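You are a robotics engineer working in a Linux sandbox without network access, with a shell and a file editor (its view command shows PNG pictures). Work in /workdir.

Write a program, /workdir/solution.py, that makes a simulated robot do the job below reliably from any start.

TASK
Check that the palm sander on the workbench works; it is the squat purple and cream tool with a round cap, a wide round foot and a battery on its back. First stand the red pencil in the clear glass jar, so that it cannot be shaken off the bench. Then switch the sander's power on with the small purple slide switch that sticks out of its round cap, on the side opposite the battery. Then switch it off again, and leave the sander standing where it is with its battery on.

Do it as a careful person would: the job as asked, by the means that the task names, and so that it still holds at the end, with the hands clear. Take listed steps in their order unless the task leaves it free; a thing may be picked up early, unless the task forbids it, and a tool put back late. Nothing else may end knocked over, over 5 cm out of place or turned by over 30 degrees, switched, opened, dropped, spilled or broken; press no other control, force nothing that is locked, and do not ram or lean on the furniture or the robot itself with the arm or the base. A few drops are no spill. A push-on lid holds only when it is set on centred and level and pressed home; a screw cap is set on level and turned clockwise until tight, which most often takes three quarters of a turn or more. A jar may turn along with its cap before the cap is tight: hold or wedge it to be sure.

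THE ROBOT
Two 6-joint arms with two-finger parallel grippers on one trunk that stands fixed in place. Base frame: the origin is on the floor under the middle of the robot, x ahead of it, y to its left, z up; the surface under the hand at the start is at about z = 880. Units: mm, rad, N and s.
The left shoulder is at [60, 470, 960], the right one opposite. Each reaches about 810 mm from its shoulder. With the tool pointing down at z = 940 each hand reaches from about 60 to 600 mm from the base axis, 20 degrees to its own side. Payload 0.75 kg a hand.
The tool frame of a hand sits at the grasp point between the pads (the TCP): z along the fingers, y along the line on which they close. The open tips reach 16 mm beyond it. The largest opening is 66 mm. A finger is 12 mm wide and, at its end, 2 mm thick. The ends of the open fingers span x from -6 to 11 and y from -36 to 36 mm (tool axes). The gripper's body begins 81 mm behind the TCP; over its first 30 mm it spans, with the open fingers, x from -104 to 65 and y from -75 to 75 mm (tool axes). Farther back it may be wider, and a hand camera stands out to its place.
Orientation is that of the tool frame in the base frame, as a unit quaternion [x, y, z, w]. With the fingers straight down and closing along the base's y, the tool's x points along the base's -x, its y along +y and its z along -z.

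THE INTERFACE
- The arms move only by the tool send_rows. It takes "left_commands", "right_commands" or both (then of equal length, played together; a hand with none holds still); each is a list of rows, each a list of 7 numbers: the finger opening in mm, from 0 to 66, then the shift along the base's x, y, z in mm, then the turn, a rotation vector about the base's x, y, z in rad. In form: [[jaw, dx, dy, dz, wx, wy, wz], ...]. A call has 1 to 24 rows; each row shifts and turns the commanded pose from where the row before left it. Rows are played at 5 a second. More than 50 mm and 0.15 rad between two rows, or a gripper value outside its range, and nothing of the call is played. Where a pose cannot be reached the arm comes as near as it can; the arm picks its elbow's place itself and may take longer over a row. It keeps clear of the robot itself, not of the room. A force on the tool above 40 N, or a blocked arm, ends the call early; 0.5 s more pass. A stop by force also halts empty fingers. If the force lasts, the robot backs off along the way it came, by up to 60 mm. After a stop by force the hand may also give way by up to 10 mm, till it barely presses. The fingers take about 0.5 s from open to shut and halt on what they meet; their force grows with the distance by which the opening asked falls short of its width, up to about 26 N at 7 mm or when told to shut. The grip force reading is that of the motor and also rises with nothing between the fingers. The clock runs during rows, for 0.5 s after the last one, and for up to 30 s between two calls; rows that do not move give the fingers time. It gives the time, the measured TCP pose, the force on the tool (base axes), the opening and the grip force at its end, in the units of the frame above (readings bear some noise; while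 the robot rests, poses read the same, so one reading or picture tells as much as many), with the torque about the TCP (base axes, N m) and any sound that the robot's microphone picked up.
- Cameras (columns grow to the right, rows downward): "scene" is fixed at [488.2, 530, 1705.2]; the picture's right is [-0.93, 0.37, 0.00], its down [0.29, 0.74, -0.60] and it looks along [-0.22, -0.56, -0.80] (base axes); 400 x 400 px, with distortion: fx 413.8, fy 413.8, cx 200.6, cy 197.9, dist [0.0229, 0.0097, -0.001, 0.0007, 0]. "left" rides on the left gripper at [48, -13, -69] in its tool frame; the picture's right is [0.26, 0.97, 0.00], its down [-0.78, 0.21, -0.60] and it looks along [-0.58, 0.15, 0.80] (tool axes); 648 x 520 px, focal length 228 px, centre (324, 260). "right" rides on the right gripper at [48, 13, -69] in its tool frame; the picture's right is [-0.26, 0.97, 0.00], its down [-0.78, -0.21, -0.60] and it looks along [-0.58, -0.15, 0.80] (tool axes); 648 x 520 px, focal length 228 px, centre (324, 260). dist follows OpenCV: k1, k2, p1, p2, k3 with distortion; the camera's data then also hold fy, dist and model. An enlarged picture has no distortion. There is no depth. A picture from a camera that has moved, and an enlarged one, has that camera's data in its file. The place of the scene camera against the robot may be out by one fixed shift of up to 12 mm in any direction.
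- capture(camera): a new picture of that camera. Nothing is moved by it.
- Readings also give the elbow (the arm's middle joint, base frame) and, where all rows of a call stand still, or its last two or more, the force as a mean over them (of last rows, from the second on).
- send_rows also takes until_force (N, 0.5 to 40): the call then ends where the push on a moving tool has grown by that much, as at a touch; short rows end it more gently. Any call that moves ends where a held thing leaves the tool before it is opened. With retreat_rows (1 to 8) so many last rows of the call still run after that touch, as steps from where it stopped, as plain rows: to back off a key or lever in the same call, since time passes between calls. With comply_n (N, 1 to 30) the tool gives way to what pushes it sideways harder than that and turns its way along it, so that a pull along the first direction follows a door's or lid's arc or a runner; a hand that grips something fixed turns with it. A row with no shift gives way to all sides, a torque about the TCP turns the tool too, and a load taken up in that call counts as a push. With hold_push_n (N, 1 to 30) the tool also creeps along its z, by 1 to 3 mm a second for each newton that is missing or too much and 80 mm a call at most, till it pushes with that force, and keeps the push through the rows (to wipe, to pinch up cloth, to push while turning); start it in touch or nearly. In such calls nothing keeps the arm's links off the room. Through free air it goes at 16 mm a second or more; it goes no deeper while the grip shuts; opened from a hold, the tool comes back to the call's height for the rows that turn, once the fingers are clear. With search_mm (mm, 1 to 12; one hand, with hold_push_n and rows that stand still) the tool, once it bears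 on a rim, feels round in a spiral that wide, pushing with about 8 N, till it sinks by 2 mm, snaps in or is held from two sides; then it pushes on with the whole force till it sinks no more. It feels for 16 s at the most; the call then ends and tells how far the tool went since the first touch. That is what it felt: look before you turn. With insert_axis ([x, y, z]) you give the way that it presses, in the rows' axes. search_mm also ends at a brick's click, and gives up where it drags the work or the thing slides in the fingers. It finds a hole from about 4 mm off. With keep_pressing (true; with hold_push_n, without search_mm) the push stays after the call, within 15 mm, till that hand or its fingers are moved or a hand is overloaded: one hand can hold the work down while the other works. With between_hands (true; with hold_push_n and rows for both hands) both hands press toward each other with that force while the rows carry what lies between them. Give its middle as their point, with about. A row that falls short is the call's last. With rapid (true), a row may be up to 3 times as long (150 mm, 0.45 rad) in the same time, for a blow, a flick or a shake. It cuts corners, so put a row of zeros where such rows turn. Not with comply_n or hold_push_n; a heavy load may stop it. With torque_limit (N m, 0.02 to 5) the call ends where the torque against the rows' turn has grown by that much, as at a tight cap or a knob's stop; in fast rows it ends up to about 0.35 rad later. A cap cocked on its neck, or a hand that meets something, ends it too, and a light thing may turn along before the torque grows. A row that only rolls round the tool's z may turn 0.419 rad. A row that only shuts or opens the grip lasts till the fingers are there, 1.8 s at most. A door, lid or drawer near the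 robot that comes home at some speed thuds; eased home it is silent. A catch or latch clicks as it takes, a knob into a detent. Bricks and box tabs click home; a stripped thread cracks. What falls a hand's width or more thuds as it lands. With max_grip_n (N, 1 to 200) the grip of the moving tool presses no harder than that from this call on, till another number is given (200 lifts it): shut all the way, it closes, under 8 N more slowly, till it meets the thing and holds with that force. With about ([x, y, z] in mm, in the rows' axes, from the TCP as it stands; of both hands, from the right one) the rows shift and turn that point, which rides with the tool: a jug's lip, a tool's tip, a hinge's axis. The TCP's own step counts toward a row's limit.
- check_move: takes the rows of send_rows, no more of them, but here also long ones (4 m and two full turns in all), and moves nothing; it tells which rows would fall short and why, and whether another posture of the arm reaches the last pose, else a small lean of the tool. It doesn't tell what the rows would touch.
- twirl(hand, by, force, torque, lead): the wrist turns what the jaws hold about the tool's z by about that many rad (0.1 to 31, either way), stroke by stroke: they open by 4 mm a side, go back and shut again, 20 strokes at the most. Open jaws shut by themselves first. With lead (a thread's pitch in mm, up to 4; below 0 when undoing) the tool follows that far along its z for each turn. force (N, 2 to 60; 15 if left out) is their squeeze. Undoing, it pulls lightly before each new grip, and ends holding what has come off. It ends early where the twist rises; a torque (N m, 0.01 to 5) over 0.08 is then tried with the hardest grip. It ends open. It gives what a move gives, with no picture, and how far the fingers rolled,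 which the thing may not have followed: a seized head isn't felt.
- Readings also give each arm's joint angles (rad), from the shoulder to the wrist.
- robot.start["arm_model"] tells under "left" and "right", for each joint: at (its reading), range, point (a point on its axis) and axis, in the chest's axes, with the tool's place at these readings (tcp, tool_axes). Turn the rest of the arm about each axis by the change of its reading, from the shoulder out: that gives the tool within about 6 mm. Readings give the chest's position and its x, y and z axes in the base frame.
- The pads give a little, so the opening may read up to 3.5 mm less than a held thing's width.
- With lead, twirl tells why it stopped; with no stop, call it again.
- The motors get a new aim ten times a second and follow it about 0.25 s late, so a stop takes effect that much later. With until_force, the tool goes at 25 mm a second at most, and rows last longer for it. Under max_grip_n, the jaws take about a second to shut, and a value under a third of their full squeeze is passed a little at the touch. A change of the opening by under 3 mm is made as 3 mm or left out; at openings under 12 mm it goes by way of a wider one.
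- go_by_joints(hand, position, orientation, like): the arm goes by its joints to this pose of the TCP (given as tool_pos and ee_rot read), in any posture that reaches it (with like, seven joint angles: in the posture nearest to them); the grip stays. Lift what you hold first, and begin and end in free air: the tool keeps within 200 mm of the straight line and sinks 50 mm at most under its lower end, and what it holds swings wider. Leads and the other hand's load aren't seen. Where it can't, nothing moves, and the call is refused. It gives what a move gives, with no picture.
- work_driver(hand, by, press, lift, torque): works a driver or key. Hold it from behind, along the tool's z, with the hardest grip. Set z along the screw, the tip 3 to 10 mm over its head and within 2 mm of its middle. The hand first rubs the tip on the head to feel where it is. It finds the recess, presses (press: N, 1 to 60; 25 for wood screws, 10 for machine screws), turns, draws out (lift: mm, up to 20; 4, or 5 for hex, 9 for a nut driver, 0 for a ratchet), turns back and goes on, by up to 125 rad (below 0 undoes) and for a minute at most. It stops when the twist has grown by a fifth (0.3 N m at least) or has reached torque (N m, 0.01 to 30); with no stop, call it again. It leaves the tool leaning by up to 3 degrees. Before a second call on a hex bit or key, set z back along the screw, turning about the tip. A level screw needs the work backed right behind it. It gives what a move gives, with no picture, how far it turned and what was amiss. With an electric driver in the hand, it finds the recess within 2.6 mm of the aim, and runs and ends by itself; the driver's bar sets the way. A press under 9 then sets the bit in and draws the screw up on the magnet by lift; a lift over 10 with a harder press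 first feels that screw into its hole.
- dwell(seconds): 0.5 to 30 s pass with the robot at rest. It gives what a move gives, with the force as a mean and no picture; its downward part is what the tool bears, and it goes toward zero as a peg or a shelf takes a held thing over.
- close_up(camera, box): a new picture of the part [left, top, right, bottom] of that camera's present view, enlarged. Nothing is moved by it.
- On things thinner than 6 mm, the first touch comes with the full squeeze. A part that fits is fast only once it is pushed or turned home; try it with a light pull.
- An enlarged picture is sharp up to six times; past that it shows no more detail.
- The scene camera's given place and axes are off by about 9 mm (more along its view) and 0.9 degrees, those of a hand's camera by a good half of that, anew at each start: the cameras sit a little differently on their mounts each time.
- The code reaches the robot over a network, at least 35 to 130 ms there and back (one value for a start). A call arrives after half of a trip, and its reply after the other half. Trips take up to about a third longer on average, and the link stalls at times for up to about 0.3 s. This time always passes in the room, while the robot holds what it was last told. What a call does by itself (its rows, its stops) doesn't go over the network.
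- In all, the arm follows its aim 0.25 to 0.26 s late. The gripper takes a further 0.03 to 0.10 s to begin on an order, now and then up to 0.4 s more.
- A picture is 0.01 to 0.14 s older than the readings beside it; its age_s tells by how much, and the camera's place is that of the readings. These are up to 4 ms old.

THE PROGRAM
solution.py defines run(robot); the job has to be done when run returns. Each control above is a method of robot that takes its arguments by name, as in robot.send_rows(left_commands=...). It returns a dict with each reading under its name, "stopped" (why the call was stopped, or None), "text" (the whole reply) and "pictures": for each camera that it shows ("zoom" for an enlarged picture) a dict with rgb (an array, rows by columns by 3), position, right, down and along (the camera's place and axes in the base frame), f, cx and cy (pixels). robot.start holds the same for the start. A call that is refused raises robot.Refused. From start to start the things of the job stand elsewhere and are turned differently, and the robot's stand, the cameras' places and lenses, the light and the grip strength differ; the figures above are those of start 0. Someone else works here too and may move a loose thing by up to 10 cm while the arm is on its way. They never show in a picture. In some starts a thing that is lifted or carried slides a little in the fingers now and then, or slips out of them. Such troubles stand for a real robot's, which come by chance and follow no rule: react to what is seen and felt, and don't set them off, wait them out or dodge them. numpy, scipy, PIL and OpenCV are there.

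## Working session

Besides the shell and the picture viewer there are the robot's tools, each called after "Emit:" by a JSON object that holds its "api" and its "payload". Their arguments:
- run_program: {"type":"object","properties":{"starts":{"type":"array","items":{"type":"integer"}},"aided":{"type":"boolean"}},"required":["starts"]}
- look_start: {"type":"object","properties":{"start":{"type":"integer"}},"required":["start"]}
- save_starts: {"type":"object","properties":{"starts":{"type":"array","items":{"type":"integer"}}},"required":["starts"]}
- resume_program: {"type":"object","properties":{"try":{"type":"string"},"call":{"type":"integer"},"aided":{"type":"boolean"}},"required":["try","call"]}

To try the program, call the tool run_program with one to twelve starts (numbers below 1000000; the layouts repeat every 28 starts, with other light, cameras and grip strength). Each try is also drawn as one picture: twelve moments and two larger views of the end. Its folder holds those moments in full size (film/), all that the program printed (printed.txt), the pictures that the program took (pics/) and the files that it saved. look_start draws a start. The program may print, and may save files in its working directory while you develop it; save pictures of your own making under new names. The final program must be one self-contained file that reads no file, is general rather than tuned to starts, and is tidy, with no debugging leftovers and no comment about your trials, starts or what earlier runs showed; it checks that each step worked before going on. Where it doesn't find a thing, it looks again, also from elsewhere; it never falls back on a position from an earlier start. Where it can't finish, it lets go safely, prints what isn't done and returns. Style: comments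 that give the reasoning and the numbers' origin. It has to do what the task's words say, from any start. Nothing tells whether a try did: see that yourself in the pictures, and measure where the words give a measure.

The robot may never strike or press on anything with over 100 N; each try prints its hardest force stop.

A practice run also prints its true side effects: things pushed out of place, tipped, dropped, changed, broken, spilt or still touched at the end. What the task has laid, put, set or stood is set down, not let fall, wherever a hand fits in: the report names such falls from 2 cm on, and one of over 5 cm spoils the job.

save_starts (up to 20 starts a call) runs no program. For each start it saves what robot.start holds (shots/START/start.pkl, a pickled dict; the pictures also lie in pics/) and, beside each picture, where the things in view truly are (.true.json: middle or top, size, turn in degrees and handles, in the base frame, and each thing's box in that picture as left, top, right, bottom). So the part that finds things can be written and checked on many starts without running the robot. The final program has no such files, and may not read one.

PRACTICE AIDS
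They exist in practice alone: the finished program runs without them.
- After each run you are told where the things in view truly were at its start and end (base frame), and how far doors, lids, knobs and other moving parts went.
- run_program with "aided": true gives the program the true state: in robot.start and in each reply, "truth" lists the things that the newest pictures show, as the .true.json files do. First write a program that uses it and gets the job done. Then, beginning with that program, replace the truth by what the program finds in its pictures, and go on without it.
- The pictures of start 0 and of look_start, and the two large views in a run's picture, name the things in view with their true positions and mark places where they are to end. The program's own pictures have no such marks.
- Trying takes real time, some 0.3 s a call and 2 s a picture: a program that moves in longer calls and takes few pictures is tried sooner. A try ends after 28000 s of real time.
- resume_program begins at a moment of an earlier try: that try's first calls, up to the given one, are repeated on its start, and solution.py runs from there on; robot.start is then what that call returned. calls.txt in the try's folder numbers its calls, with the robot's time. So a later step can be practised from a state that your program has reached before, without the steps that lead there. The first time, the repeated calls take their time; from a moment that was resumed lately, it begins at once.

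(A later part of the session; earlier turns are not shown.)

```bash
cd /workdir; cat runs/016_start133/notes.txt; ls runs/016_start133
```

```text
travel right [ 280.  -422.8 1180. ] rise 0 1
      settle right [-0.2  1.   0.4] 0.34
travel left [ 292.7  160.  1207.3] rise 0 1
      settle left [-0.9 -1.2 -1.1] 2.12
      settle left [ 2.1 -0.7 -3.3] 0.54
      settle left [-1.8 -0.6  1.1] 0.46
  look 0 survey left t 11.50 [ 290.9  159.4 1208.4] open 66.00
  look 1 tile left t 11.50 [ 290.9  159.4 1208.4] open 66.00
survey [445.1  53.1 880. ] [465.7 330.5 880. ] [328.2 223.1 884. ] {'guess': [0.66, 0.33], 'share': 0.72, 'rings': [0.44, 0.27, 0.22], 'jar': [(0.53, 2, 3)], 'pencil': (132, array([ True,  True]))}
travel left [ 350.1  500.  1022.8] rise 0 1
      settle left [-1.5  5.4  1.9] 2.59
      settle left [ 0.4 -0.2 -0.2] 0.16
  look 2 calib left t 22.40 [ 350.3  499.7 1022.5] open 49.90
  look 3 calib left t 23.80 [ 350.   499.  1022.5] open 25.00
  fingers (0.75, array([3.1, 2.7, 1.5]), array([-1.3, -0. , -0.2]))
travel left [ 310.1  420.  1022.8] rise 0 1
      settle left [-1.4 -0.6  2.8] 0.34
  look 4 calib left t 27.40 [ 308.5  419.5 1025.3] open 49.90
  look 5 calib left t 28.90 [ 308.6  419.8 1025. ] open 25.00
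  fingers (0.99, array([3.1, 2.6, 1.4]), array([-0.5, -0.1,  0.1]))
pick 135 11.46 0 [0. 0. 0.]
travel left [ 296.9  178.7 1045.2] rise 0 1
      settle left [ 1.6 -0.4 -2.4] 1.28
  look 6 hover left t 34.60 [ 298.5  178.3 1042.8] open 30.00
   pencil [-3.8 12.3  0.  -4.9 13.1  0. ] {'fingers': (0.99, array([3.1, 2.6, 1.4]), array([-0.5, -0.1,  0.1])), 'pencil': (138, array([False,  True]))}
      settle left [-1.4  0.7 -6.5] 1.01
      settle left [0.3 0.2 2.7] 0.44
      settle left [ 0.2 -0.   2.8] 0.43
      settle left [0.3 0.4 0.7] 0.26
  look 7 hover left t 39.60 [292.5 192.  965.9] open 30.00
   pencil [ 0.9 -2.4  0.   0.3 -2.   0. ] {'pencil': (120, array([False,  True]))}
      settle left [ 0.3  0.7 -0.3] 0.14
  look 8 hover left t 41.10 [292.9 190.3 916.9] open 30.00
   pencil [ 1.2 -0.9  0.   1.5 -1.1  0. ] {'pencil': (98, array([False,  True]))}
pressed [-0.9  1.2  1.7]
  look 9 hover left t 44.10 [293.1 189.7 896.9] open 30.00
   pencil [3.3 2.5 0.  2.9 2.8 0. ] {'pencil': (84, array([False,  True]))}
   aside 2.39
travel left [ 462.8  341.2 1173.3] rise 210 1
      settle left [ 2.6 -1.5  1.3] 0.89
      settle left [1.5 2.3 2.6] 1.28
travel right [ 445.8  -31.5 1233.5] rise 0 1
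      settle right [  2.    2.1 -11.4] 1.01
      settle right [ 0.6 -0.9  0.2] 0.14
  look 10 watch right t 66.80 [ 446.4  -32.4 1233.7] open 66.00
   jar True elev 30.48 dist 494.71 {'rings': [0.55, 0.53], 'jar': [(0.77, 16, 4)]}
   moved [-5.3 11.1  0. ] [-3.  -3.3  0. ]
travel right [ 225.   128.5 1183. ] rise 0 1
      settle right [-1.1  2.7 -5.3] 1.27
      settle right [-0.9  3.  -7.7] 0.73
      settle right [-1.   1.6 -3.5] 0.62
      settle right [ 0.5 -1.4  4.7] 0.42
      settle right [ 0.1 -0.4  1.9] 0.70
  look 11 watch right t 74.50 [ 225.1  128.1 1184.9] open 66.00
   jar True elev 25.40 dist 440.55 {'rings': [0.43, 0.42], 'jar': [(0.68, 11, 4)]}
   moved [-10.9  11.    0. ] [-1.7 -3.6  0. ]
   fit len 139.49 slant 9.13 swerve -1.65 error [ 10.2 -20.3  -5.3] miss [3.6 3.8] end [  3.8 -13.5 146. ] [True, True] mid [  8.7 -16.3 231.9]
stage 0 [  3.8 -13.5 146. ] [-0.1  0.  -1. ]
      settle left [ 1.7  0.9 -1.8] 0.84
      settle left [ 0.3 -0.8 -1.5] 0.38
  look 12 watch right t 74.50 [ 225.1  128.1 1184.9] open 66.00
   jar True elev 25.51 dist 440.98 {'rings': [0.46, 0.43, 0.4], 'jar': [(0.68, 11, 4)]}
   moved [-10.5  11.3   0. ] [-1.6 -3.7  0. ]
travel right [ 183.4   93.6 1208.6] rise 0 1
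      settle right [-0.3 -2.7  7.1] 0.53
      settle right [ 0.6 -2.   5. ] 0.39
      settle right [-0.2 -1.5 -0.9] 0.53
  look 13 watch right t 83.30 [ 183.2   92.1 1207.7] open 66.00
   jar True elev 25.13 dist 501.08 {'rings': [0.47, 0.46], 'jar': [(0.69, 12, 4)]}
   moved [-11.2  10.1   0. ] [-1.3 -3.7  0. ]
travel right [ 162.6  188.3 1164.3] rise 0 1
      settle right [-0.4  0.4  0.3] 0.72
  look 14 watch right t 86.00 [ 162.2  188.7 1164.6] open 66.00
   jar True elev 22.30 dist 446.10 {'rings': [0.41, 0.38], 'jar': [(0.63, 7, 4)]}
   moved [-9.7 11.1  0. ] [-1.2 -4.3  0. ]
travel right [ 115.6  159.1 1187.4] rise 0 1
      settle right [-1.3  2.2 -5.7] 0.72
      settle right [ 0.1  1.7 -0.8] 0.14
  look 15 watch right t 89.20 [ 115.7  160.8 1186.6] open 66.00
   jar True elev 22.18 dist 504.25 {'rings': [0.41], 'jar': [(0.64, 10, 4)]}
   moved [-10.2  10.8   0. ] [-1.  -4.2  0. ]
travel right [ 233.1  174.9 1141.3] rise 0 1
      settle right [ 1.4 -4.3  5.2] 1.08
      settle right [-0.4 -0.7  4.2] 0.73
      settle right [-1.   0.2 -2.8] 0.49
  look 16 watch right t 94.10 [ 232.1  175.1 1138.5] open 66.00
   jar False elev 21.88 dist 385.40 {'rings': [0.4], 'jar': [(0.41, 17, 5)]}
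travel right [ 141.8   58.7 1234.2] rise 0 1
      settle right [-1.6  1.8  1.5] 1.77
      settle right [-0.2  0.6  0.5] 0.36
  look 17 watch right t 98.30 [ 141.6   59.3 1234.7] open 66.00
   jar True elev 25.22 dist 559.87 {'rings': [0.48, 0.45, 0.43, 0.42], 'jar': [(0.66, 13, 4)]}
   moved [-13.6  10.4   0. ] [-1.  -3.6  0. ]
TROUBLE the pencil is not seen at the jar
travel right [ 280.  -422.8 1180. ] rise 0 1
      settle right [ 4.5 -5.2 12.9] 1.52
      settle right [ 0.  -0.9  0.5] 0.32
travel left [ 466.6  342.5 1177.3] rise 90 1
      settle left [ 4.2  0.8 -1.1] 0.51
      settle left [-2.5 -2.7  1.2] 0.13
travel right [ 445.8  -31.5 1233.5] rise 0 1
      settle right [  1.3   2.5 -11.1] 1.28
      settle right [-0.8  2.2 -4.7] 0.58
      settle right [-0.   0.6  1.2] 0.23
  look 18 watch right t 117.00 [ 445.8  -30.9 1234.7] open 66.00
   jar True elev 30.65 dist 494.57 {'rings': [0.55, 0.54], 'jar': [(0.79, 17, 4)]}
   moved [-5.8 10.7  0. ] [-3.1 -3.2  0. ]
travel right [ 225.   128.5 1183. ] rise 0 1
      settle right [-5.3  0.3 -1. ] 1.25
      settle right [-0.1 -0.7  3. ] 0.25
  look 19 watch right t 121.80 [ 224.9  127.8 1186. ] open 66.00
   jar True elev 25.50 dist 441.77 {'rings': [0.45, 0.44], 'jar': [(0.68, 12, 4)]}
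   moved [-10.9  11.3   0. ] [-1.7 -3.7  0. ]
   fit len 145.17 slant 0.88 swerve 2.79 error [  9.7 -25.9  -8.2] miss [6.4 7. ] end [ 12.6  -5.6 141.9] [True, True] mid [ 11.7 -18.6 226.9]
  look 20 watch right t 121.80 [ 224.9  127.8 1186. ] open 66.00
   jar True elev 25.52 dist 441.74 {'rings': [0.45, 0.44], 'jar': [(0.68, 12, 4)]}
   moved [-10.8  11.3   0. ] [-1.6 -3.7  0. ]
travel right [ 437.   -82.7 1263.6] rise 0 1
      settle right [ 5.6  0.8 -2.3] 1.57
      settle right [ 0.1 -0.   1.3] 0.28
  look 21 watch right t 127.10 [ 437.1  -82.7 1264.9] open 66.00
   jar True elev 30.51 dist 554.60 {'rings': [0.55, 0.52, 0.49, 0.39], 'jar': [(0.77, 8, 4)]}
   moved [-6.  10.5  0. ] [-3.2 -3.1  0. ]
   fit len 145.40 slant 0.84 swerve 2.74 error [ 10.6 -25.3  -8.4] miss [6.3 7. ] end [ 13.3  -4.9 141.5] [True, True] mid [ 12.5 -17.9 226.5]
travel right [ 454.7   19.6 1203.4] rise 0 1
      settle right [-3.2 -0.6  1.2] 0.42
  look 22 watch right t 129.80 [ 451.5   19.  1204.6] open 66.00
   jar True elev 30.49 dist 435.52 {'rings': [0.56, 0.51, 0.41], 'jar': [(0.77, 9, 4)]}
   moved [-5.5 11.7  0. ] [-2.9 -3.4  0. ]
travel right [ 225.   128.5 1183. ] rise 0 1
      settle right [-2.3  0.6  2.1] 1.08
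  look 23 watch right t 133.20 [ 222.7  129.1 1185.1] open 66.00
   jar True elev 25.24 dist 441.78 {'rings': [0.42, 0.4], 'jar': [(0.67, 12, 4)]}
   moved [-10.1  11.4   0. ] [-1.6 -3.9  0. ]
   fit len 145.92 slant -0.20 swerve 3.57 error [ 10.1 -26.2  -9.3] miss [7.4 8.2] end [ 14.2  -2.6 140.6] [True, True] mid [ 12.6 -17.5 225.3]
  look 24 watch right t 133.20 [ 222.7  129.1 1185.1] open 66.00
   jar True elev 25.26 dist 441.75 {'rings': [0.41, 0.39], 'jar': [(0.66, 12, 4)]}
   moved [-10.2  11.2   0. ] [-1.7 -3.8  0. ]
travel right [ 335.3  -27.8 1294.6] rise 0 1
      settle right [ 5.9  1.9 -2.4] 1.50
      settle right [-0.8  0.3 -0.2] 0.32
  look 25 watch right t 138.30 [ 334.5  -27.5 1294.4] open 66.00
   jar True elev 33.89 dist 559.55 {'rings': [0.64, 0.6, 0.43, 0.38], 'jar': [(0.84, 6, 4)]}
   moved [-10.9  12.    0. ] [-2.1 -3.5  0. ]
   fit len 148.61 slant -1.56 swerve 6.81 error [  9.9 -25.7 -12.4] miss [5.6 6.3] end [ 21.3   3.7 136.2] [True, True] mid [ 15.5 -14.3 220.1]
travel right [ 420.5   74.5 1157.4] rise 0 1
      settle right [-2.9 -3.3 -0.5] 0.58
      settle right [ 1.1 -0.9 -1.2] 0.18
  look 26 watch right t 142.60 [ 421.6   73.6 1156.2] open 66.00
   jar True elev 24.98 dist 379.35 {'rings': [0.4, 0.39], 'jar': [(0.39, 9, 10), (0.64, 5, 5)]}
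   moved [ 0.1 10.8  0. ] [-2.6 -4.2  0. ]
travel right [ 225.   128.5 1183. ] rise 0 1
      settle right [-3.8  0.2  2. ] 1.67
      settle right [-0.2  1.1 -1.5] 0.47
  look 27 watch right t 148.20 [ 224.8  129.6 1181.5] open 66.00
   jar True elev 25.12 dist 439.14 {'rings': [0.46, 0.41], 'jar': [(0.7, 10, 4)]}
   moved [-10.3  10.9   0. ] [-1.6 -3.9  0. ]
   fit len 143.88 slant 1.38 swerve 1.01 error [ 10.3 -26.7  -6.9] miss [ 9.9 10.3] end [  9.2  -8.9 144.2] [True, True] mid [ 10.7 -20.5 229.4]
  look 28 watch right t 148.20 [ 224.8  129.6 1181.5] open 66.00
   jar True elev 25.12 dist 439.07 {'rings': [0.47, 0.42], 'jar': [(0.69, 12, 4)]}
   moved [-10.4  10.9   0. ] [-1.6 -3.8  0. ]
travel right [ 352.3   19.1 1261.2] rise 0 1
      settle right [ 7.6  3.7 -2.4] 1.72
      settle right [-1.  -1.1  0.5] 0.29
  look 29 watch right t 153.10 [ 351.3   18.  1261.7] open 66.00
   jar True elev 33.84 dist 501.22 {'rings': [0.62, 0.61, 0.41, 0.39], 'jar': [(0.84, 7, 4)]}
   moved [-9.8 12.2  0. ] [-2.  -3.6  0. ]
   fit len 148.85 slant -1.57 swerve 6.87 error [ 10.1 -25.7 -12.7] miss [6.1 6.8] end [ 21.7   3.7 135.7] [True, True] mid [ 15.8 -14.2 219.6]
TROUBLE the pencil is not seen at the jar
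travel right [ 280.  -422.8 1180. ] rise 0 1
      settle right [-3.4 -6.8 14.5] 1.45
      settle right [-0.2  0.  -0.3] 0.38
travel right [ 445.8  -31.5 1233.5] rise 0 1
      settle right [ 0.9  3.  -8.8] 0.90
      settle right [ 1.5  1.7 -4.8] 0.56
      settle right [ 1.5  1.8 -3.8] 0.30
      settle right [-0.6 -1.3  2.8] 0.49
  look 30 watch right t 166.90 [ 445.2  -32.8 1236.3] open 66.00
   jar True elev 30.66 dist 496.27 {'rings': [0.55, 0.53, 0.4], 'jar': [(0.79, 15, 4)]}
   moved [-5.4 11.3  0. ] [-3.  -3.3  0. ]
travel right [ 225.   128.5 1183. ] rise 0 1
      settle right [-4.4 -1.9  5. ] 1.72
      settle right [-0.8  0.1 -0.8] 0.35
  look 31 watch right t 171.80 [ 224.2  128.6 1182.2] open 66.00
   jar True elev 25.12 dist 440.44 {'rings': [0.45, 0.41], 'jar': [(0.69, 12, 4)]}
   moved [-10.4  10.6   0. ] [-1.7 -3.8  0. ]
   fit len 146.50 slant 0.18 swerve 3.18 error [ 11.  -25.7  -9.8] miss [6.9 7.5] end [ 14.4  -3.3 139.4] [True, True] mid [ 13.2 -17.4 224.2]
  look 32 watch right t 171.80 [ 224.2  128.6 1182.2] open 66.00
   jar True elev 25.13 dist 440.36 {'rings': [0.46, 0.42], 'jar': [(0.68, 12, 4)]}
   moved [-10.4  10.7   0. ] [-1.6 -3.8  0. ]
travel right [ 437.   -82.7 1263.6] rise 0 1
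      settle right [ 5.1  1.5 -2.5] 1.38
      settle right [1.3 0.4 0.8] 0.35
  look 33 watch right t 177.10 [ 438.3  -82.3 1264.4] open 66.00
   jar True elev 30.51 dist 553.50 {'rings': [0.56, 0.51, 0.44, 0.39], 'jar': [(0.77, 7, 5)]}
   moved [-5.9 10.6  0. ] [-3.3 -3.1  0. ]
   fit len 146.60 slant -0.02 swerve 3.01 error [ 11.6 -25.6  -9.9] miss [6.7 7.3] end [ 14.5  -2.8 139.2] [True, True] mid [ 13.6 -17.2 224. ]
travel right [ 454.7   19.6 1203.4] rise 0 1
      settle right [-1.6 -1.7 -0.1] 0.34
  look 34 watch right t 180.00 [ 453.1   17.9 1203.3] open 66.00
   jar True elev 30.43 dist 435.92 {'rings': [0.55, 0.5, 0.41], 'jar': [(0.77, 9, 4)]}
   moved [-5.8 11.6  0. ] [-2.8 -3.3  0. ]
travel right [ 225.   128.5 1183. ] rise 0 1
      settle right [-3.6  0.2 -6.4] 1.70
      settle right [ 0.4 -0.6  3.2] 0.46
  look 35 watch right t 184.40 [ 225.4  127.9 1186.2] open 66.00
   jar True elev 25.58 dist 441.51 {'rings': [0.44, 0.43], 'jar': [(0.68, 10, 4)]}
   moved [-10.9  11.    0. ] [-1.7 -3.7  0. ]
   fit len 145.33 slant 1.16 swerve 2.58 error [ 11.1 -25.4  -8.2] miss [6.4 7. ] end [ 13.7  -5.9 141.6] [True, True] mid [ 13.  -18.4 226.7]
  look 36 watch right t 184.40 [ 225.4  127.9 1186.2] open 66.00
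   jar True elev 25.61 dist 441.64 {'rings': [0.46, 0.42], 'jar': [(0.68, 10, 4)]}
   moved [-10.7  11.3   0. ] [-1.5 -3.9  0. ]
travel right [ 335.3  -27.8 1294.6] rise 0 1
      settle right [4.2 0.3 7.1] 1.40
      settle right [ 1.2  1.4 -1.2] 0.32
  look 37 watch right t 189.50 [ 336.5  -26.4 1293.4] open 66.00
   jar True elev 33.89 dist 557.90 {'rings': [0.64, 0.59, 0.44, 0.38], 'jar': [(0.84, 6, 4)]}
   moved [-11.2  11.6   0. ] [-2.2 -3.5  0. ]
   fit len 147.66 slant -0.08 swerve 5.47 error [ 11.  -25.  -10.9] miss [4.8 5.4] end [ 19.9  -0.2 137.7] [True, True] mid [ 15.5 -15.6 222.2]
travel right [ 420.5   74.5 1157.4] rise 0 1
      settle right [-3.2 -4.6 -4.4] 0.17
      settle right [-0.6 -0.7 -0. ] 0.17
  look 38 watch right t 193.80 [ 419.9   73.8 1157.4] open 66.00
   jar True elev 25.18 dist 380.32 {'rings': [0.42, 0.4], 'jar': [(0.39, 8, 10), (0.63, 5, 5)]}
   moved [-0.1 11.   0. ] [-2.5 -4.2  0. ]
travel right [ 225.   128.5 1183. ] rise 0 1
      settle right [-2.5 -0.5  7.2] 1.55
      settle right [ 0.6  2.1 -2.4] 0.34
  look 39 watch right t 199.20 [ 225.6  130.6 1180.6] open 66.00
   jar True elev 25.04 dist 437.39 {'rings': [0.45, 0.4], 'jar': [(0.68, 11, 4)]}
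   moved [-10.1  11.    0. ] [-1.8 -3.8  0. ]
   fit len 144.45 slant 0.95 swerve 1.28 error [ 10.8 -27.1  -7.6] miss [9.5 9.9] end [ 10.1  -8.  143.1] [True, True] mid [ 11.3 -20.3 228.2]
  look 40 watch right t 199.20 [ 225.6  130.6 1180.6] open 66.00
   jar True elev 25.02 dist 437.40 {'rings': [0.44, 0.4], 'jar': [(0.68, 11, 4)]}
   moved [-10.1  10.9   0. ] [-1.7 -3.8  0. ]
travel right [ 352.3   19.1 1261.2] rise 0 1
      settle right [ 5.3  4.3 -5.4] 1.70
      settle right [1.  0.8 0.8] 0.23
  look 41 watch right t 204.20 [ 353.3   19.9 1262. ] open 66.00
   jar True elev 34.03 dist 499.13 {'rings': [0.63, 0.61, 0.42, 0.39], 'jar': [(0.86, 7, 4)]}
   moved [-10.1  12.4   0. ] [-2.  -3.6  0. ]
   fit len 149.14 slant -1.79 swerve 6.91 error [ 10.3 -26.4 -13.1] miss [5.5 6.1] end [ 21.8   3.7 135.1] [True, True] mid [ 16.  -14.6 219. ]
TROUBLE the pencil is not seen at the jar
travel right [ 280.  -422.8 1180. ] rise 0 1
      settle right [-4.9 -8.1 15.5] 1.60
      settle right [-0.2 -0.7 -0.6] 0.11
travel left [ 416.4  491.3 1015.4] rise 40 1
      settle left [ 2.5  1.3 -1.5] 0.19
      settle left [-4.8  0.6  4.3] 1.57
      settle left [-0.5  0.4 -0.2] 0.22
travel left [ 292.7  160.  1207.3] rise 90 1
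      settle left [ 0.8 -0.3 -7.9] 0.75
      settle left [ 0.8 -1.8  9.2] 2.11
      settle left [ 1.8 -3.8 -8.4] 1.38
      settle left [ 1.2 -0.8  0.4] 0.13
  look 42 survey left t 238.30 [ 293.9  159.2 1207.7] open 66.00
  look 43 tile left t 238.30 [ 293.9  159.2 1207.7] open 66.00
survey [442.  56. 880.] [461.7 334.1 880. ] [400.2 438.7 884. ] {'guess': [0.69, 0.35], 'share': 0.7, 'rings': [0.47, 0.23, 0.22], 'jar': [(0.53, 2, 2)], 'pencil': (133, array([ True,  True]))}
< truncated lines 259-269 >
...ok 45 hover left t 254.10 [420.9 493.3 964.5] open 30.00
   pencil [-0.8  1.2  0.   0.4 -0.   0. ] {'pencil': (118, array([False,  True]))}
      settle left [-0.2 -0.3  0. ] 0.18
  look 46 hover left t 255.60 [421.3 492.7 917.2] open 30.00
   pencil [-0.2  1.3  0.   0.7  0.2  0. ] {'pencil': (98, array([False,  True]))}
pressed [-0.   0.1  1.3]
  look 47 hover left t 258.60 [422.  493.5 896.5] open 30.00
   pencil [-0.1  0.5  0.   0.1  0.3  0. ] {'pencil': (88, array([False,  True]))}
   aside 0.07
travel left [ 458.8  344.9 1173.3] rise 150 1
      settle left [ 4.4 -0.1 -5.5] 0.67
      settle left [-1.5 -0.7  7.1] 2.26
      settle left [ 1.8  0.6 -2.6] 0.51
travel right [ 441.9  -27.8 1233.5] rise 0 1
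      settle right [  0.5   0.8 -10.2] 0.71
      settle right [ 1.1 -0.1 -0.6] 0.43
  look 48 watch right t 281.90 [ 443.   -27.9 1232.9] open 66.00
   jar True elev 30.52 dist 493.30 {'rings': [0.55, 0.52], 'jar': [(0.79, 14, 5)]}
   moved [-1.3  7.5  0. ] [-3.1 -3.3  0. ]
travel right [ 221.   132.2 1183. ] rise 0 1
      settle right [-4.1  6.7 -6.4] 1.84
      settle right [-0.   0.4 -2.3] 0.39
  look 49 watch right t 287.00 [ 221.   132.6 1180.7] open 66.00
   jar True elev 25.01 dist 439.18 {'rings': [0.42, 0.42, 0.39], 'jar': [(0.67, 12, 4)]}
   moved [-7.2  7.3  0. ] [-1.7 -3.6  0. ]
   fit len 139.91 slant 7.70 swerve -1.18 error [  5.3 -18.7  -5.7] miss [3.2 3.3] end [  1.5 -11.1 140.2] [True, True] mid [  4.9 -15.4 226. ]
stage 0 [  1.5 -11.1 140.2] [-0.   0.1 -1. ]
      settle left [-0.1  0.5 -1.1] 0.47
  look 50 watch right t 287.00 [ 221.   132.6 1180.7] open 66.00
   jar True elev 25.04 dist 439.27 {'rings': [0.42, 0.4, 0.39], 'jar': [(0.68, 13, 4)]}
   moved [-7.   7.3  0. ] [-1.6 -3.7  0. ]
travel right [ 179.5   97.3 1208.6] rise 0 1
      settle right [-0.5 -0.3  4.2] 0.25
      settle right [ 0.9  0.7 -1.5] 0.30
  look 51 watch right t 293.80 [ 180.4   98.  1207.1] open 66.00
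   jar True elev 25.10 dist 498.40 {'rings': [0.45, 0.41], 'jar': [(0.68, 16, 4)]}
   moved [-7.8  6.6  0. ] [-1.3 -3.8  0. ]
travel right [ 111.7  162.8 1187.4] rise 0 1
      settle right [ 0.  -2.2 -1.3] 0.63
  look 52 watch right t 296.30 [ 111.7  160.6 1186.1] open 66.00
   jar True elev 22.14 dist 506.58 {'rings': [0.45, 0.4], 'jar': [(0.36, 6, 3), (0.64, 12, 4)]}
   moved [-6.   7.2  0. ] [-0.8 -4.2  0. ]
travel right [ 158.7  192.  1164.3] rise 0 1
      settle right [-1.1 -1.6  4.4] 0.67
      settle right [-1.4 -0.6 -0.4] 0.25
  look 53 watch right t 299.60 [ 157.3  191.4 1163.9] open 66.00
   jar True elev 22.17 dist 446.84 {'rings': [0.42, 0.4], 'jar': [(0.27, 114, 11), (0.64, 8, 4)]}
   moved [-5.6  8.4  0. ] [-1.3 -4.1  0. ]
travel right [ 229.2  178.5 1141.3] rise 0 1
      settle right [ 3.4  2.1 -9. ] 0.91
      settle right [ 0.3  0.5 -1.9] 0.32
  look 54 watch right t 303.10 [ 229.5  179.  1139.4] open 66.00
   jar False elev 22.00 dist 384.59 {'rings': []}
travel right [ 137.9   62.4 1234.2] rise 0 1
      settle right [-2.6  1.8 10.3] 1.43
      settle right [-0.3 -0.   1.4] 0.46
  look 55 watch right t 307.40 [ 137.6   62.4 1235.6] open 66.00
   jar True elev 25.27 dist 560.79 {'rings': [0.52, 0.46, 0.44, 0.41], 'jar': [(0.23, 13, 4), (0.69, 19, 4)]}
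   moved [-9.7  7.2  0. ] [-1.  -3.5  0. ]
TROUBLE the pencil is not seen at the jar
travel right [ 280.  -422.8 1180. ] rise 0 1
      settle right [ 2.3 -8.3 12.7] 2.07
      settle right [0.  0.3 0.8] 0.43
travel left [ 461.5  346.  1177.5] rise 90 1
      settle left [ 1.9  0.4 -4.1] 0.87
      settle left [-2.9 -0.2  2.5] 0.61
travel right [ 441.9  -27.8 1233.5] rise 0 1
      settle right [  1.    3.  -10.3] 1.00
      settle right [-0.3  0.3 -1.7] 0.43
  look 56 watch right t 324.90 [ 441.6  -27.5 1231.8] open 66.00
   jar True elev 30.41 dist 493.31 {'rings': [0.56, 0.52], 'jar': [(0.78, 13, 4)]}
   moved [-1.4  7.5  0. ] [-3.  -3.2  0. ]
travel right [ 221.   132.2 1183. ] rise 0 1
      settle right [-3.5  0.4  0.9] 1.31
  look 57 watch right t 328.70 [ 217.5  132.6 1183.9] open 66.00
   jar True elev 25.04 dist 442.33 {'rings': [0.44, 0.41, 0.4], 'jar': [(0.68, 14, 4)]}
   moved [-7.   7.8  0. ] [-1.6 -3.7  0. ]
   fit len 146.75 slant 2.50 swerve 1.41 error [  5.8 -22.2  -8.3] miss [6.4 7.1] end [  6.8  -6.7 141.1] [True, True] mid [  6.1 -15.4 226.6]
  look 58 watch right t 328.70 [ 217.5  132.6 1183.9] open 66.00
   jar True elev 25.05 dist 442.37 {'rings': [0.44, 0.43, 0.4], 'jar': [(0.68, 14, 4)]}
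   moved [-7.1  7.8  0. ] [-1.6 -3.7  0. ]
travel right [ 433.1  -79.  1263.6] rise 0 1
      settle right [ 5.3  1.5 -2.4] 1.27
      settle right [ 1.  -0.7  0.4] 0.25
  look 59 watch right t 334.10 [ 434.1  -79.7 1264. ] open 66.00
   jar True elev 30.46 dist 554.47 {'rings': [0.55, 0.53], 'jar': [(0.78, 9, 4)]}
   moved [-2.1  6.7  0. ] [-3.2 -3.1  0. ]
   fit len 147.24 slant 2.34 swerve 1.12 error [  6.5 -22.   -8.8] miss [5.4 5.9] end [  6.7  -6.3 140.1] [True, True] mid [  6.5 -15.1 225.7]
travel right [ 450.8   23.3 1203.4] rise 0 1
      settle right [-1.6 -3.1  0.1] 0.34
  look 60 watch right t 336.70 [ 449.2   20.2 1203.5] open 66.00
   jar True elev 30.30 dist 436.67 {'rings': [0.55, 0.5], 'jar': [(0.78, 10, 4)]}
   moved [-1.9  7.6  0. ] [-2.9 -3.3  0. ]
travel right [ 221.   132.2 1183. ] rise 0 1
      settle right [-5.6  3.2 -4.1] 1.46
      settle right [ 0.5  2.6 -2.3] 0.33
  look 61 watch right t 341.10 [ 221.5  134.8 1180.7] open 66.00
   jar True elev 25.00 dist 437.22 {'rings': [0.43, 0.43, 0.41], 'jar': [(0.68, 12, 4)]}
   moved [-6.9  7.8  0. ] [-1.7 -3.6  0. ]
   fit len 146.98 slant 2.14 swerve 1.53 error [  5.9 -23.3  -8.7] miss [5.9 6.3] end [  7.   -6.9 140.6] [True, True] mid [  6.3 -16.1 226.1]
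  look 62 watch right t 341.10 [ 221.5  134.8 1180.7] open 66.00
   jar True elev 24.96 dist 437.23 {'rings': [0.44, 0.43, 0.4], 'jar': [(0.67, 13, 4)]}
   moved [-6.8  7.7  0. ] [-1.7 -3.7  0. ]
travel right [ 331.3  -24.1 1294.6] rise 0 1
      settle right [ 5.1 -0.9  6.6] 2.03
      settle right [-0.   0.2  0.1] 0.57
  look 63 watch right t 345.90 [ 331.3  -23.9 1294.7] open 66.00
   jar True elev 33.92 dist 559.71 {'rings': [0.64, 0.61, 0.42, 0.39], 'jar': [(0.84, 8, 4)]}
   moved [-7.3  8.2  0. ] [-2.1 -3.5  0. ]
   fit len 149.21 slant 1.26 swerve 3.98 error [  6.1 -22.4 -11.1] miss [4.5 4.9] end [ 12.7  -1.9 136.5] [True, True] mid [  8.8 -13.3 221.7]
stage 0 [ 12.7  -1.9 136.5] [ 0.   0.1 -1. ]
      settle left [ 3.6  0.4 -1.2] 0.50
      settle left [-0.1 -0.2  0.9] 0.19
  look 64 watch right t 345.90 [ 331.3  -23.9 1294.7] open 66.00
   jar True elev 33.91 dist 559.80 {'rings': [0.64, 0.61, 0.42, 0.41], 'jar': [(0.86, 8, 4)]}
   moved [-7.3  8.3  0. ] [-2.1 -3.5  0. ]
travel right [ 221.   132.2 1183. ] rise 0 1
      settle right [-5.  -3.4  1.2] 1.77
      settle right [ 1.2 -0.8 -0.9] 0.41
  look 65 watch right t 353.30 [ 222.2  131.4 1182.1] open 66.00
   jar True elev 25.12 dist 438.88 {'rings': [0.45, 0.42, 0.38], 'jar': [(0.68, 12, 4)]}
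   moved [-6.3  7.2  0. ] [-1.6 -3.7  0. ]
   fit len 138.68 slant 10.44 swerve -0.03 error [  3.3 -15.1  -1.3] miss [0.7 0.4] end [ -6.9 -17.4 175.8] [True, True] mid [-10.6  -3.9 260.6]
stage 0 [ -6.9 -17.4 175.8] [ 0.  -0.2 -1. ]
      settle left [-2.3  0.4  1.5] 0.71
      settle left [-0.2 -0.7  0.6] 0.32
  look 66 watch right t 353.30 [ 222.2  131.4 1182.1] open 66.00
   jar True elev 25.16 dist 438.66 {'rings': [0.46, 0.44, 0.39], 'jar': [(0.69, 13, 4)]}
   moved [-6.3  7.8  0. ] [-1.6 -3.8  0. ]
travel right [ 111.7  162.8 1187.4] rise 0 1
      settle right [-1.3  2.9 -8.5] 1.10
      settle right [ 0.1  1.5 -0.2] 0.43
  look 67 watch right t 361.70 [ 111.8  164.3 1187.2] open 66.00
   jar True elev 22.27 dist 504.71 {'rings': [0.42], 'jar': [(0.66, 12, 4)]}
   moved [-6.4  8.   0. ] [-0.8 -4.1  0. ]
travel right [ 331.3  -24.1 1294.6] rise 0 1
      settle right [ 6.5 -0.7  8.6] 1.82
      settle right [-0.2 -0.7  0.2] 0.32
  look 68 watch right t 366.90 [ 331.1  -24.8 1294.8] open 66.00
   jar True elev 33.87 dist 560.79 {'rings': [0.65, 0.62, 0.43, 0.4], 'jar': [(0.87, 8, 4)]}
   moved [-7.4  8.5  0. ] [-2.1 -3.5  0. ]
   fit len 138.67 slant 10.87 swerve -3.64 error [  7.1 -16.   -1.4] miss [0.6 0.6] end [-5.8 -4.7 82.7] [True, True] mid [  0.   -2.7 168.5]
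stage 1 [-5.8 -4.7 82.7] [-0.1 -0.  -1. ]
  look 69 watch right t 366.90 [ 331.1  -24.8 1294.8] open 66.00
   jar True elev 33.85 dist 561.51 {'rings': [0.61, 0.6, 0.4], 'jar': [(0.83, 8, 4)]}
   moved [-7.4  8.1  0. ] [-2.1 -3.5  0. ]
travel right [ 111.7  162.8 1187.4] rise 0 1
      settle right [-6.9 -1.5  0.5] 1.47
      settle right [ 1.2 -1.2 -0.2] 0.38
  look 70 watch right t 376.00 [ 112.9  161.6 1187.2] open 66.00
   jar True elev 22.31 dist 505.33 {'rings': [0.41, 0.41], 'jar': [(0.36, 22, 8), (0.63, 11, 4)]}
   moved [-6.1  7.5  0. ] [-0.9 -4.2  0. ]
   fit len 139.93 slant 10.48 swerve -2.96 error [  7.7 -14.7  -2.7] miss [1.  1.1] end [-3.1  0.4 10.1] [True, True] mid [ 1.2  1.3 96. ]
stage 2 [-3.1  0.4 10.1] [-0.1 -0.  -1. ]
travel left [ 280.   423.2 1180. ] rise 40 1
      settle left [-0.2  0.   0.1] 0.41
      settle left [ 1.  -2.   7.4] 1.68
      settle left [-0.4 -1.3 -1.1] 0.41
  look 71 watch right t 376.00 [ 112.9  161.6 1187.2] open 66.00
   jar True elev 22.42 dist 505.01 {'rings': [0.42], 'jar': [(0.63, 12, 4)]}
   moved [-6.6  7.2  0. ] [-1. -4.  0.]
travel right [ 331.3  -24.1 1294.6] rise 0 1
      settle right [ 3.9  3.7 -0. ] 1.04
      settle right [ 1.8  0.4 -0.3] 0.45
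  look 72 watch right t 392.30 [ 333.1  -23.7 1294.3] open 66.00
   jar True elev 33.91 dist 558.93 {'rings': [0.62, 0.58, 0.43, 0.42], 'jar': [(0.86, 7, 4)]}
   moved [-7.4  8.1  0. ] [-2.2 -3.5  0. ]
   fit len 91.20 slant -3.76 swerve -7.52 error [ 3.9 14.  -6.6] miss [0.4 0.3] end [-2.1  2.1 -3.8] [True, True] mid [ 3.5 13.3 81.3]
travel right [ 347.  -140.  1022.8] rise 0 1
      settle right [-6.3 -6.7 -1.8] 2.17
      settle right [ 0.4 -1.8  8.2] 0.90
      settle right [-0.3 -0.3 -0.3] 0.20
  look 73 calib right t 399.90 [ 346.5 -140.3 1022.1] open 49.90
  look 74 calib right t 401.30 [ 346.  -139.8 1020.8] open 25.00
  fingers (1.0, array([ 4.2, -1.6,  2.9]), array([ 0.3, -0. ,  0.3]))
travel right [ 434.8  -90.2 1161.6] rise 0 1
      settle right [ 3.   1.6 -2.4] 1.74
      settle right [ 3.4  2.  -7.3] 1.07
      settle right [0.1 0.5 1.6] 0.43
  look 75 sander far right t 408.10 [ 434.9  -89.7 1163.2] open 65.80
   sander (array([438.2,  82.3, 892.9]), array([ -0.3,   4.4, -90.9])) {'fingers': (1.0, array([ 4.2, -1.6,  2.9]), array([ 0.3, -0. ,  0.3])), 'guess': [0.49, 0.42], 'share': 0.85}
travel right [ 452.8  -18.2 1075.4] rise 0 1
      settle right [-7.  -4.8  0.2] 0.21
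      settle right [ 1.  -0.   2.3] 0.63
  look 76 sander right t 412.10 [ 453.8  -18.2 1077.7] open 65.80
   sander (array([443.1,  77.8, 891.7]), array([ -0.5,   4.9, -92. ]), 'tip', array([ 79.4,   3.6, 176.3])) {'share': 0.8}
lamp False {'glow': 0.0}
      settle right [-0.6  1.7 -0.9] 0.12
      settle right [-0.5 -1.3 -2. ] 0.74
      settle right [ 1.   0.5 -0.3] 0.23
  look 77 sander right t 416.30 [ 446.3    7.8 1040.7] open 29.80
   sander (array([445.6,  75.3, 889.4]), array([ -0.9,   4.8, -92.6]), 'tip', array([ 52.9,  -5.9, 139.8])) {'share': 0.82}
      settle right [-0.2  0.4  2.6] 0.71
      settle right [ 0.2 -0.9  0.4] 0.22
  look 78 sander right t 419.00 [ 447.1    9.8 1024.6] open 29.80
   sander (array([447.1,  74.2, 889.3]), array([ -0.9,   4.8, -92.8]), 'tip', array([ 50.7,  -5.5, 123.6])) {'share': 0.79}
      settle right [ 0.2  0.4 -1.5] 0.26
      settle right [0.  0.2 5.5] 0.55
      settle right [-0.2  0.4 -7.7] 0.60
      settle right [ 0.8 -0.2 -0.7] 0.69
  look 79 sander right t 424.00 [ 448.7   12.3 1016.6] open 29.80
   sander (array([447.5,  73.9, 889.4]), array([ -1. ,   4.8, -92.8]), 'tip', array([ 48.5,  -3.9, 115.3])) {'share': 0.85}
pinch 15.10 [ 0.2  0.5 -0.9]
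   slide [-1.3  0.  -1.6] [] [0.3]
   slide [-1.3  0.  -1.6] [] [0.3]
   slide [-1.3 -0.1 -1.6] [] [0.3]
   slide [-1.6 -1.7 -1.4] [] [0.5]
   slide [-1.4 -4.3 -1.7] [] [2.8]
   slide [ -2.2 -10.5  -1.8] ['heard: click'] [9.0]
      settle right [  1.4   2.6 -21.9] 0.62
      settle right [-1.2 -1.9 -4.3] 0.53
      settle right [-1.1 -0.5  1.4] 0.30
      settle right [ 2.8  1.9 -1.4] 0.19
  look 80 sander right t 437.30 [ 453.6  -18.5 1079.7] open 66.00
   sander (array([444.4,  77.9, 891.9]), array([ -0.5,   4.9, -90.7]), 'tip', array([ 79.2,  -0.7, 178.2])) {'share': 0.8}
lamp True {'glow': 55.508514897222604}
  look 81 sander right t 437.30 [ 453.6  -18.5 1079.7] open 66.00
   sander (array([444.4,  77.9, 891.9]), array([ -0.5,   4.9, -90.6]), 'tip', array([ 79.3,  -0.8, 178.2])) {'share': 0.79}
lamp True {'glow': 53.64612695298144}
      settle right [-2.7 -1.8  7.1] 1.07
      settle right [-0.2 -1.8 -1.1] 0.25
      settle right [0.  1.3 0.7] 0.29
      settle right [-0.1  0.1 -2.5] 0.40
      settle right [ 0.1  0.3 -4.8] 0.30
  look 82 sander right t 443.80 [ 457.3    7.5 1035.7] open 29.80
   sander (array([447. ,  75.1, 890.2]), array([ -0.9,   4.7, -91.6]), 'tip', array([ 53.1,   2.9, 134.5])) {'share': 0.83}
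      settle right [-1.  -0.3 -0.4] 0.35
  look 83 sander right t 445.10 [ 457.2   10.  1024.1] open 29.80
   sander (array([448.1,  74.8, 890.3]), array([ -0.9,   4.8, -91.9]), 'tip', array([ 50.8,   2.6, 122.6])) {'share': 0.81}
      settle right [-0.7 -1.  -2.8] 0.32
      settle right [-0.2 -0.3  4. ] 0.31
      settle right [-0.4  0.6  4.5] 0.60
      settle right [-1.  -0.2  1.9] 0.23
      settle right [-1.2 -0.3 -3.5] 0.54
  look 84 sander right t 450.40 [ 457.6   12.4 1014.2] open 29.80
   sander (array([448.7,  74. , 890. ]), array([ -0.9,   4.7, -91.7]), 'tip', array([ 48.1,   2.7, 112.8])) {'share': 0.83}
      settle right [-0.5 -0.2  0.3] 0.44
  look 85 sander right t 451.50 [ 459.1   11.8 1017.8] open 29.80
   sander (array([448.7,  74.5, 890.2]), array([ -0.9,   4.8, -93. ]), 'tip', array([ 49. ,   5.3, 116.4])) {'share': 0.86}
pinch 15.10 [0.6 0.7 0.1]
   slide [-0.  -1.7 -0.3] [] [9.0]
   slide [ 0.3 -1.5 -0.4] [] [9.0]
   slide [ 0.3 -0.9 -0.7] [] [8.8]
   slide [ 0.7  0.3 -0.7] [] [7.6]
   slide [ 0.9  2.8 -0.6] [] [5.0]
   slide [ 1.   7.5 -0.2] ['heard: click'] [0.2]
      settle right [  0.6   0.1 -12.5] 0.31
      settle right [ 1.1 -0.4  2.7] 0.41
      settle right [  3.2   0.1 -10.4] 1.12
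      settle right [ 1.1 -0.4  0.4] 0.19
  look 86 sander right t 464.50 [ 461.7  -20.8 1081.7] open 66.00
   sander (array([444.9,  77.9, 892.4]), array([ -0.4,   4.9, -90.4]), 'tip', array([ 81.2,   6.5, 180.4])) {'share': 0.78}
lamp False {'glow': 0.0}
travel right [ 280.  -422.8 1180. ] rise 0 1
      settle right [-4.6  0.  19.8] 2.13
      settle right [ 0.5 -1.5  1.2] 0.11calls.txt
film
film.png
log.pkl
notes.txt
pics
printed.txt
solution.py
```

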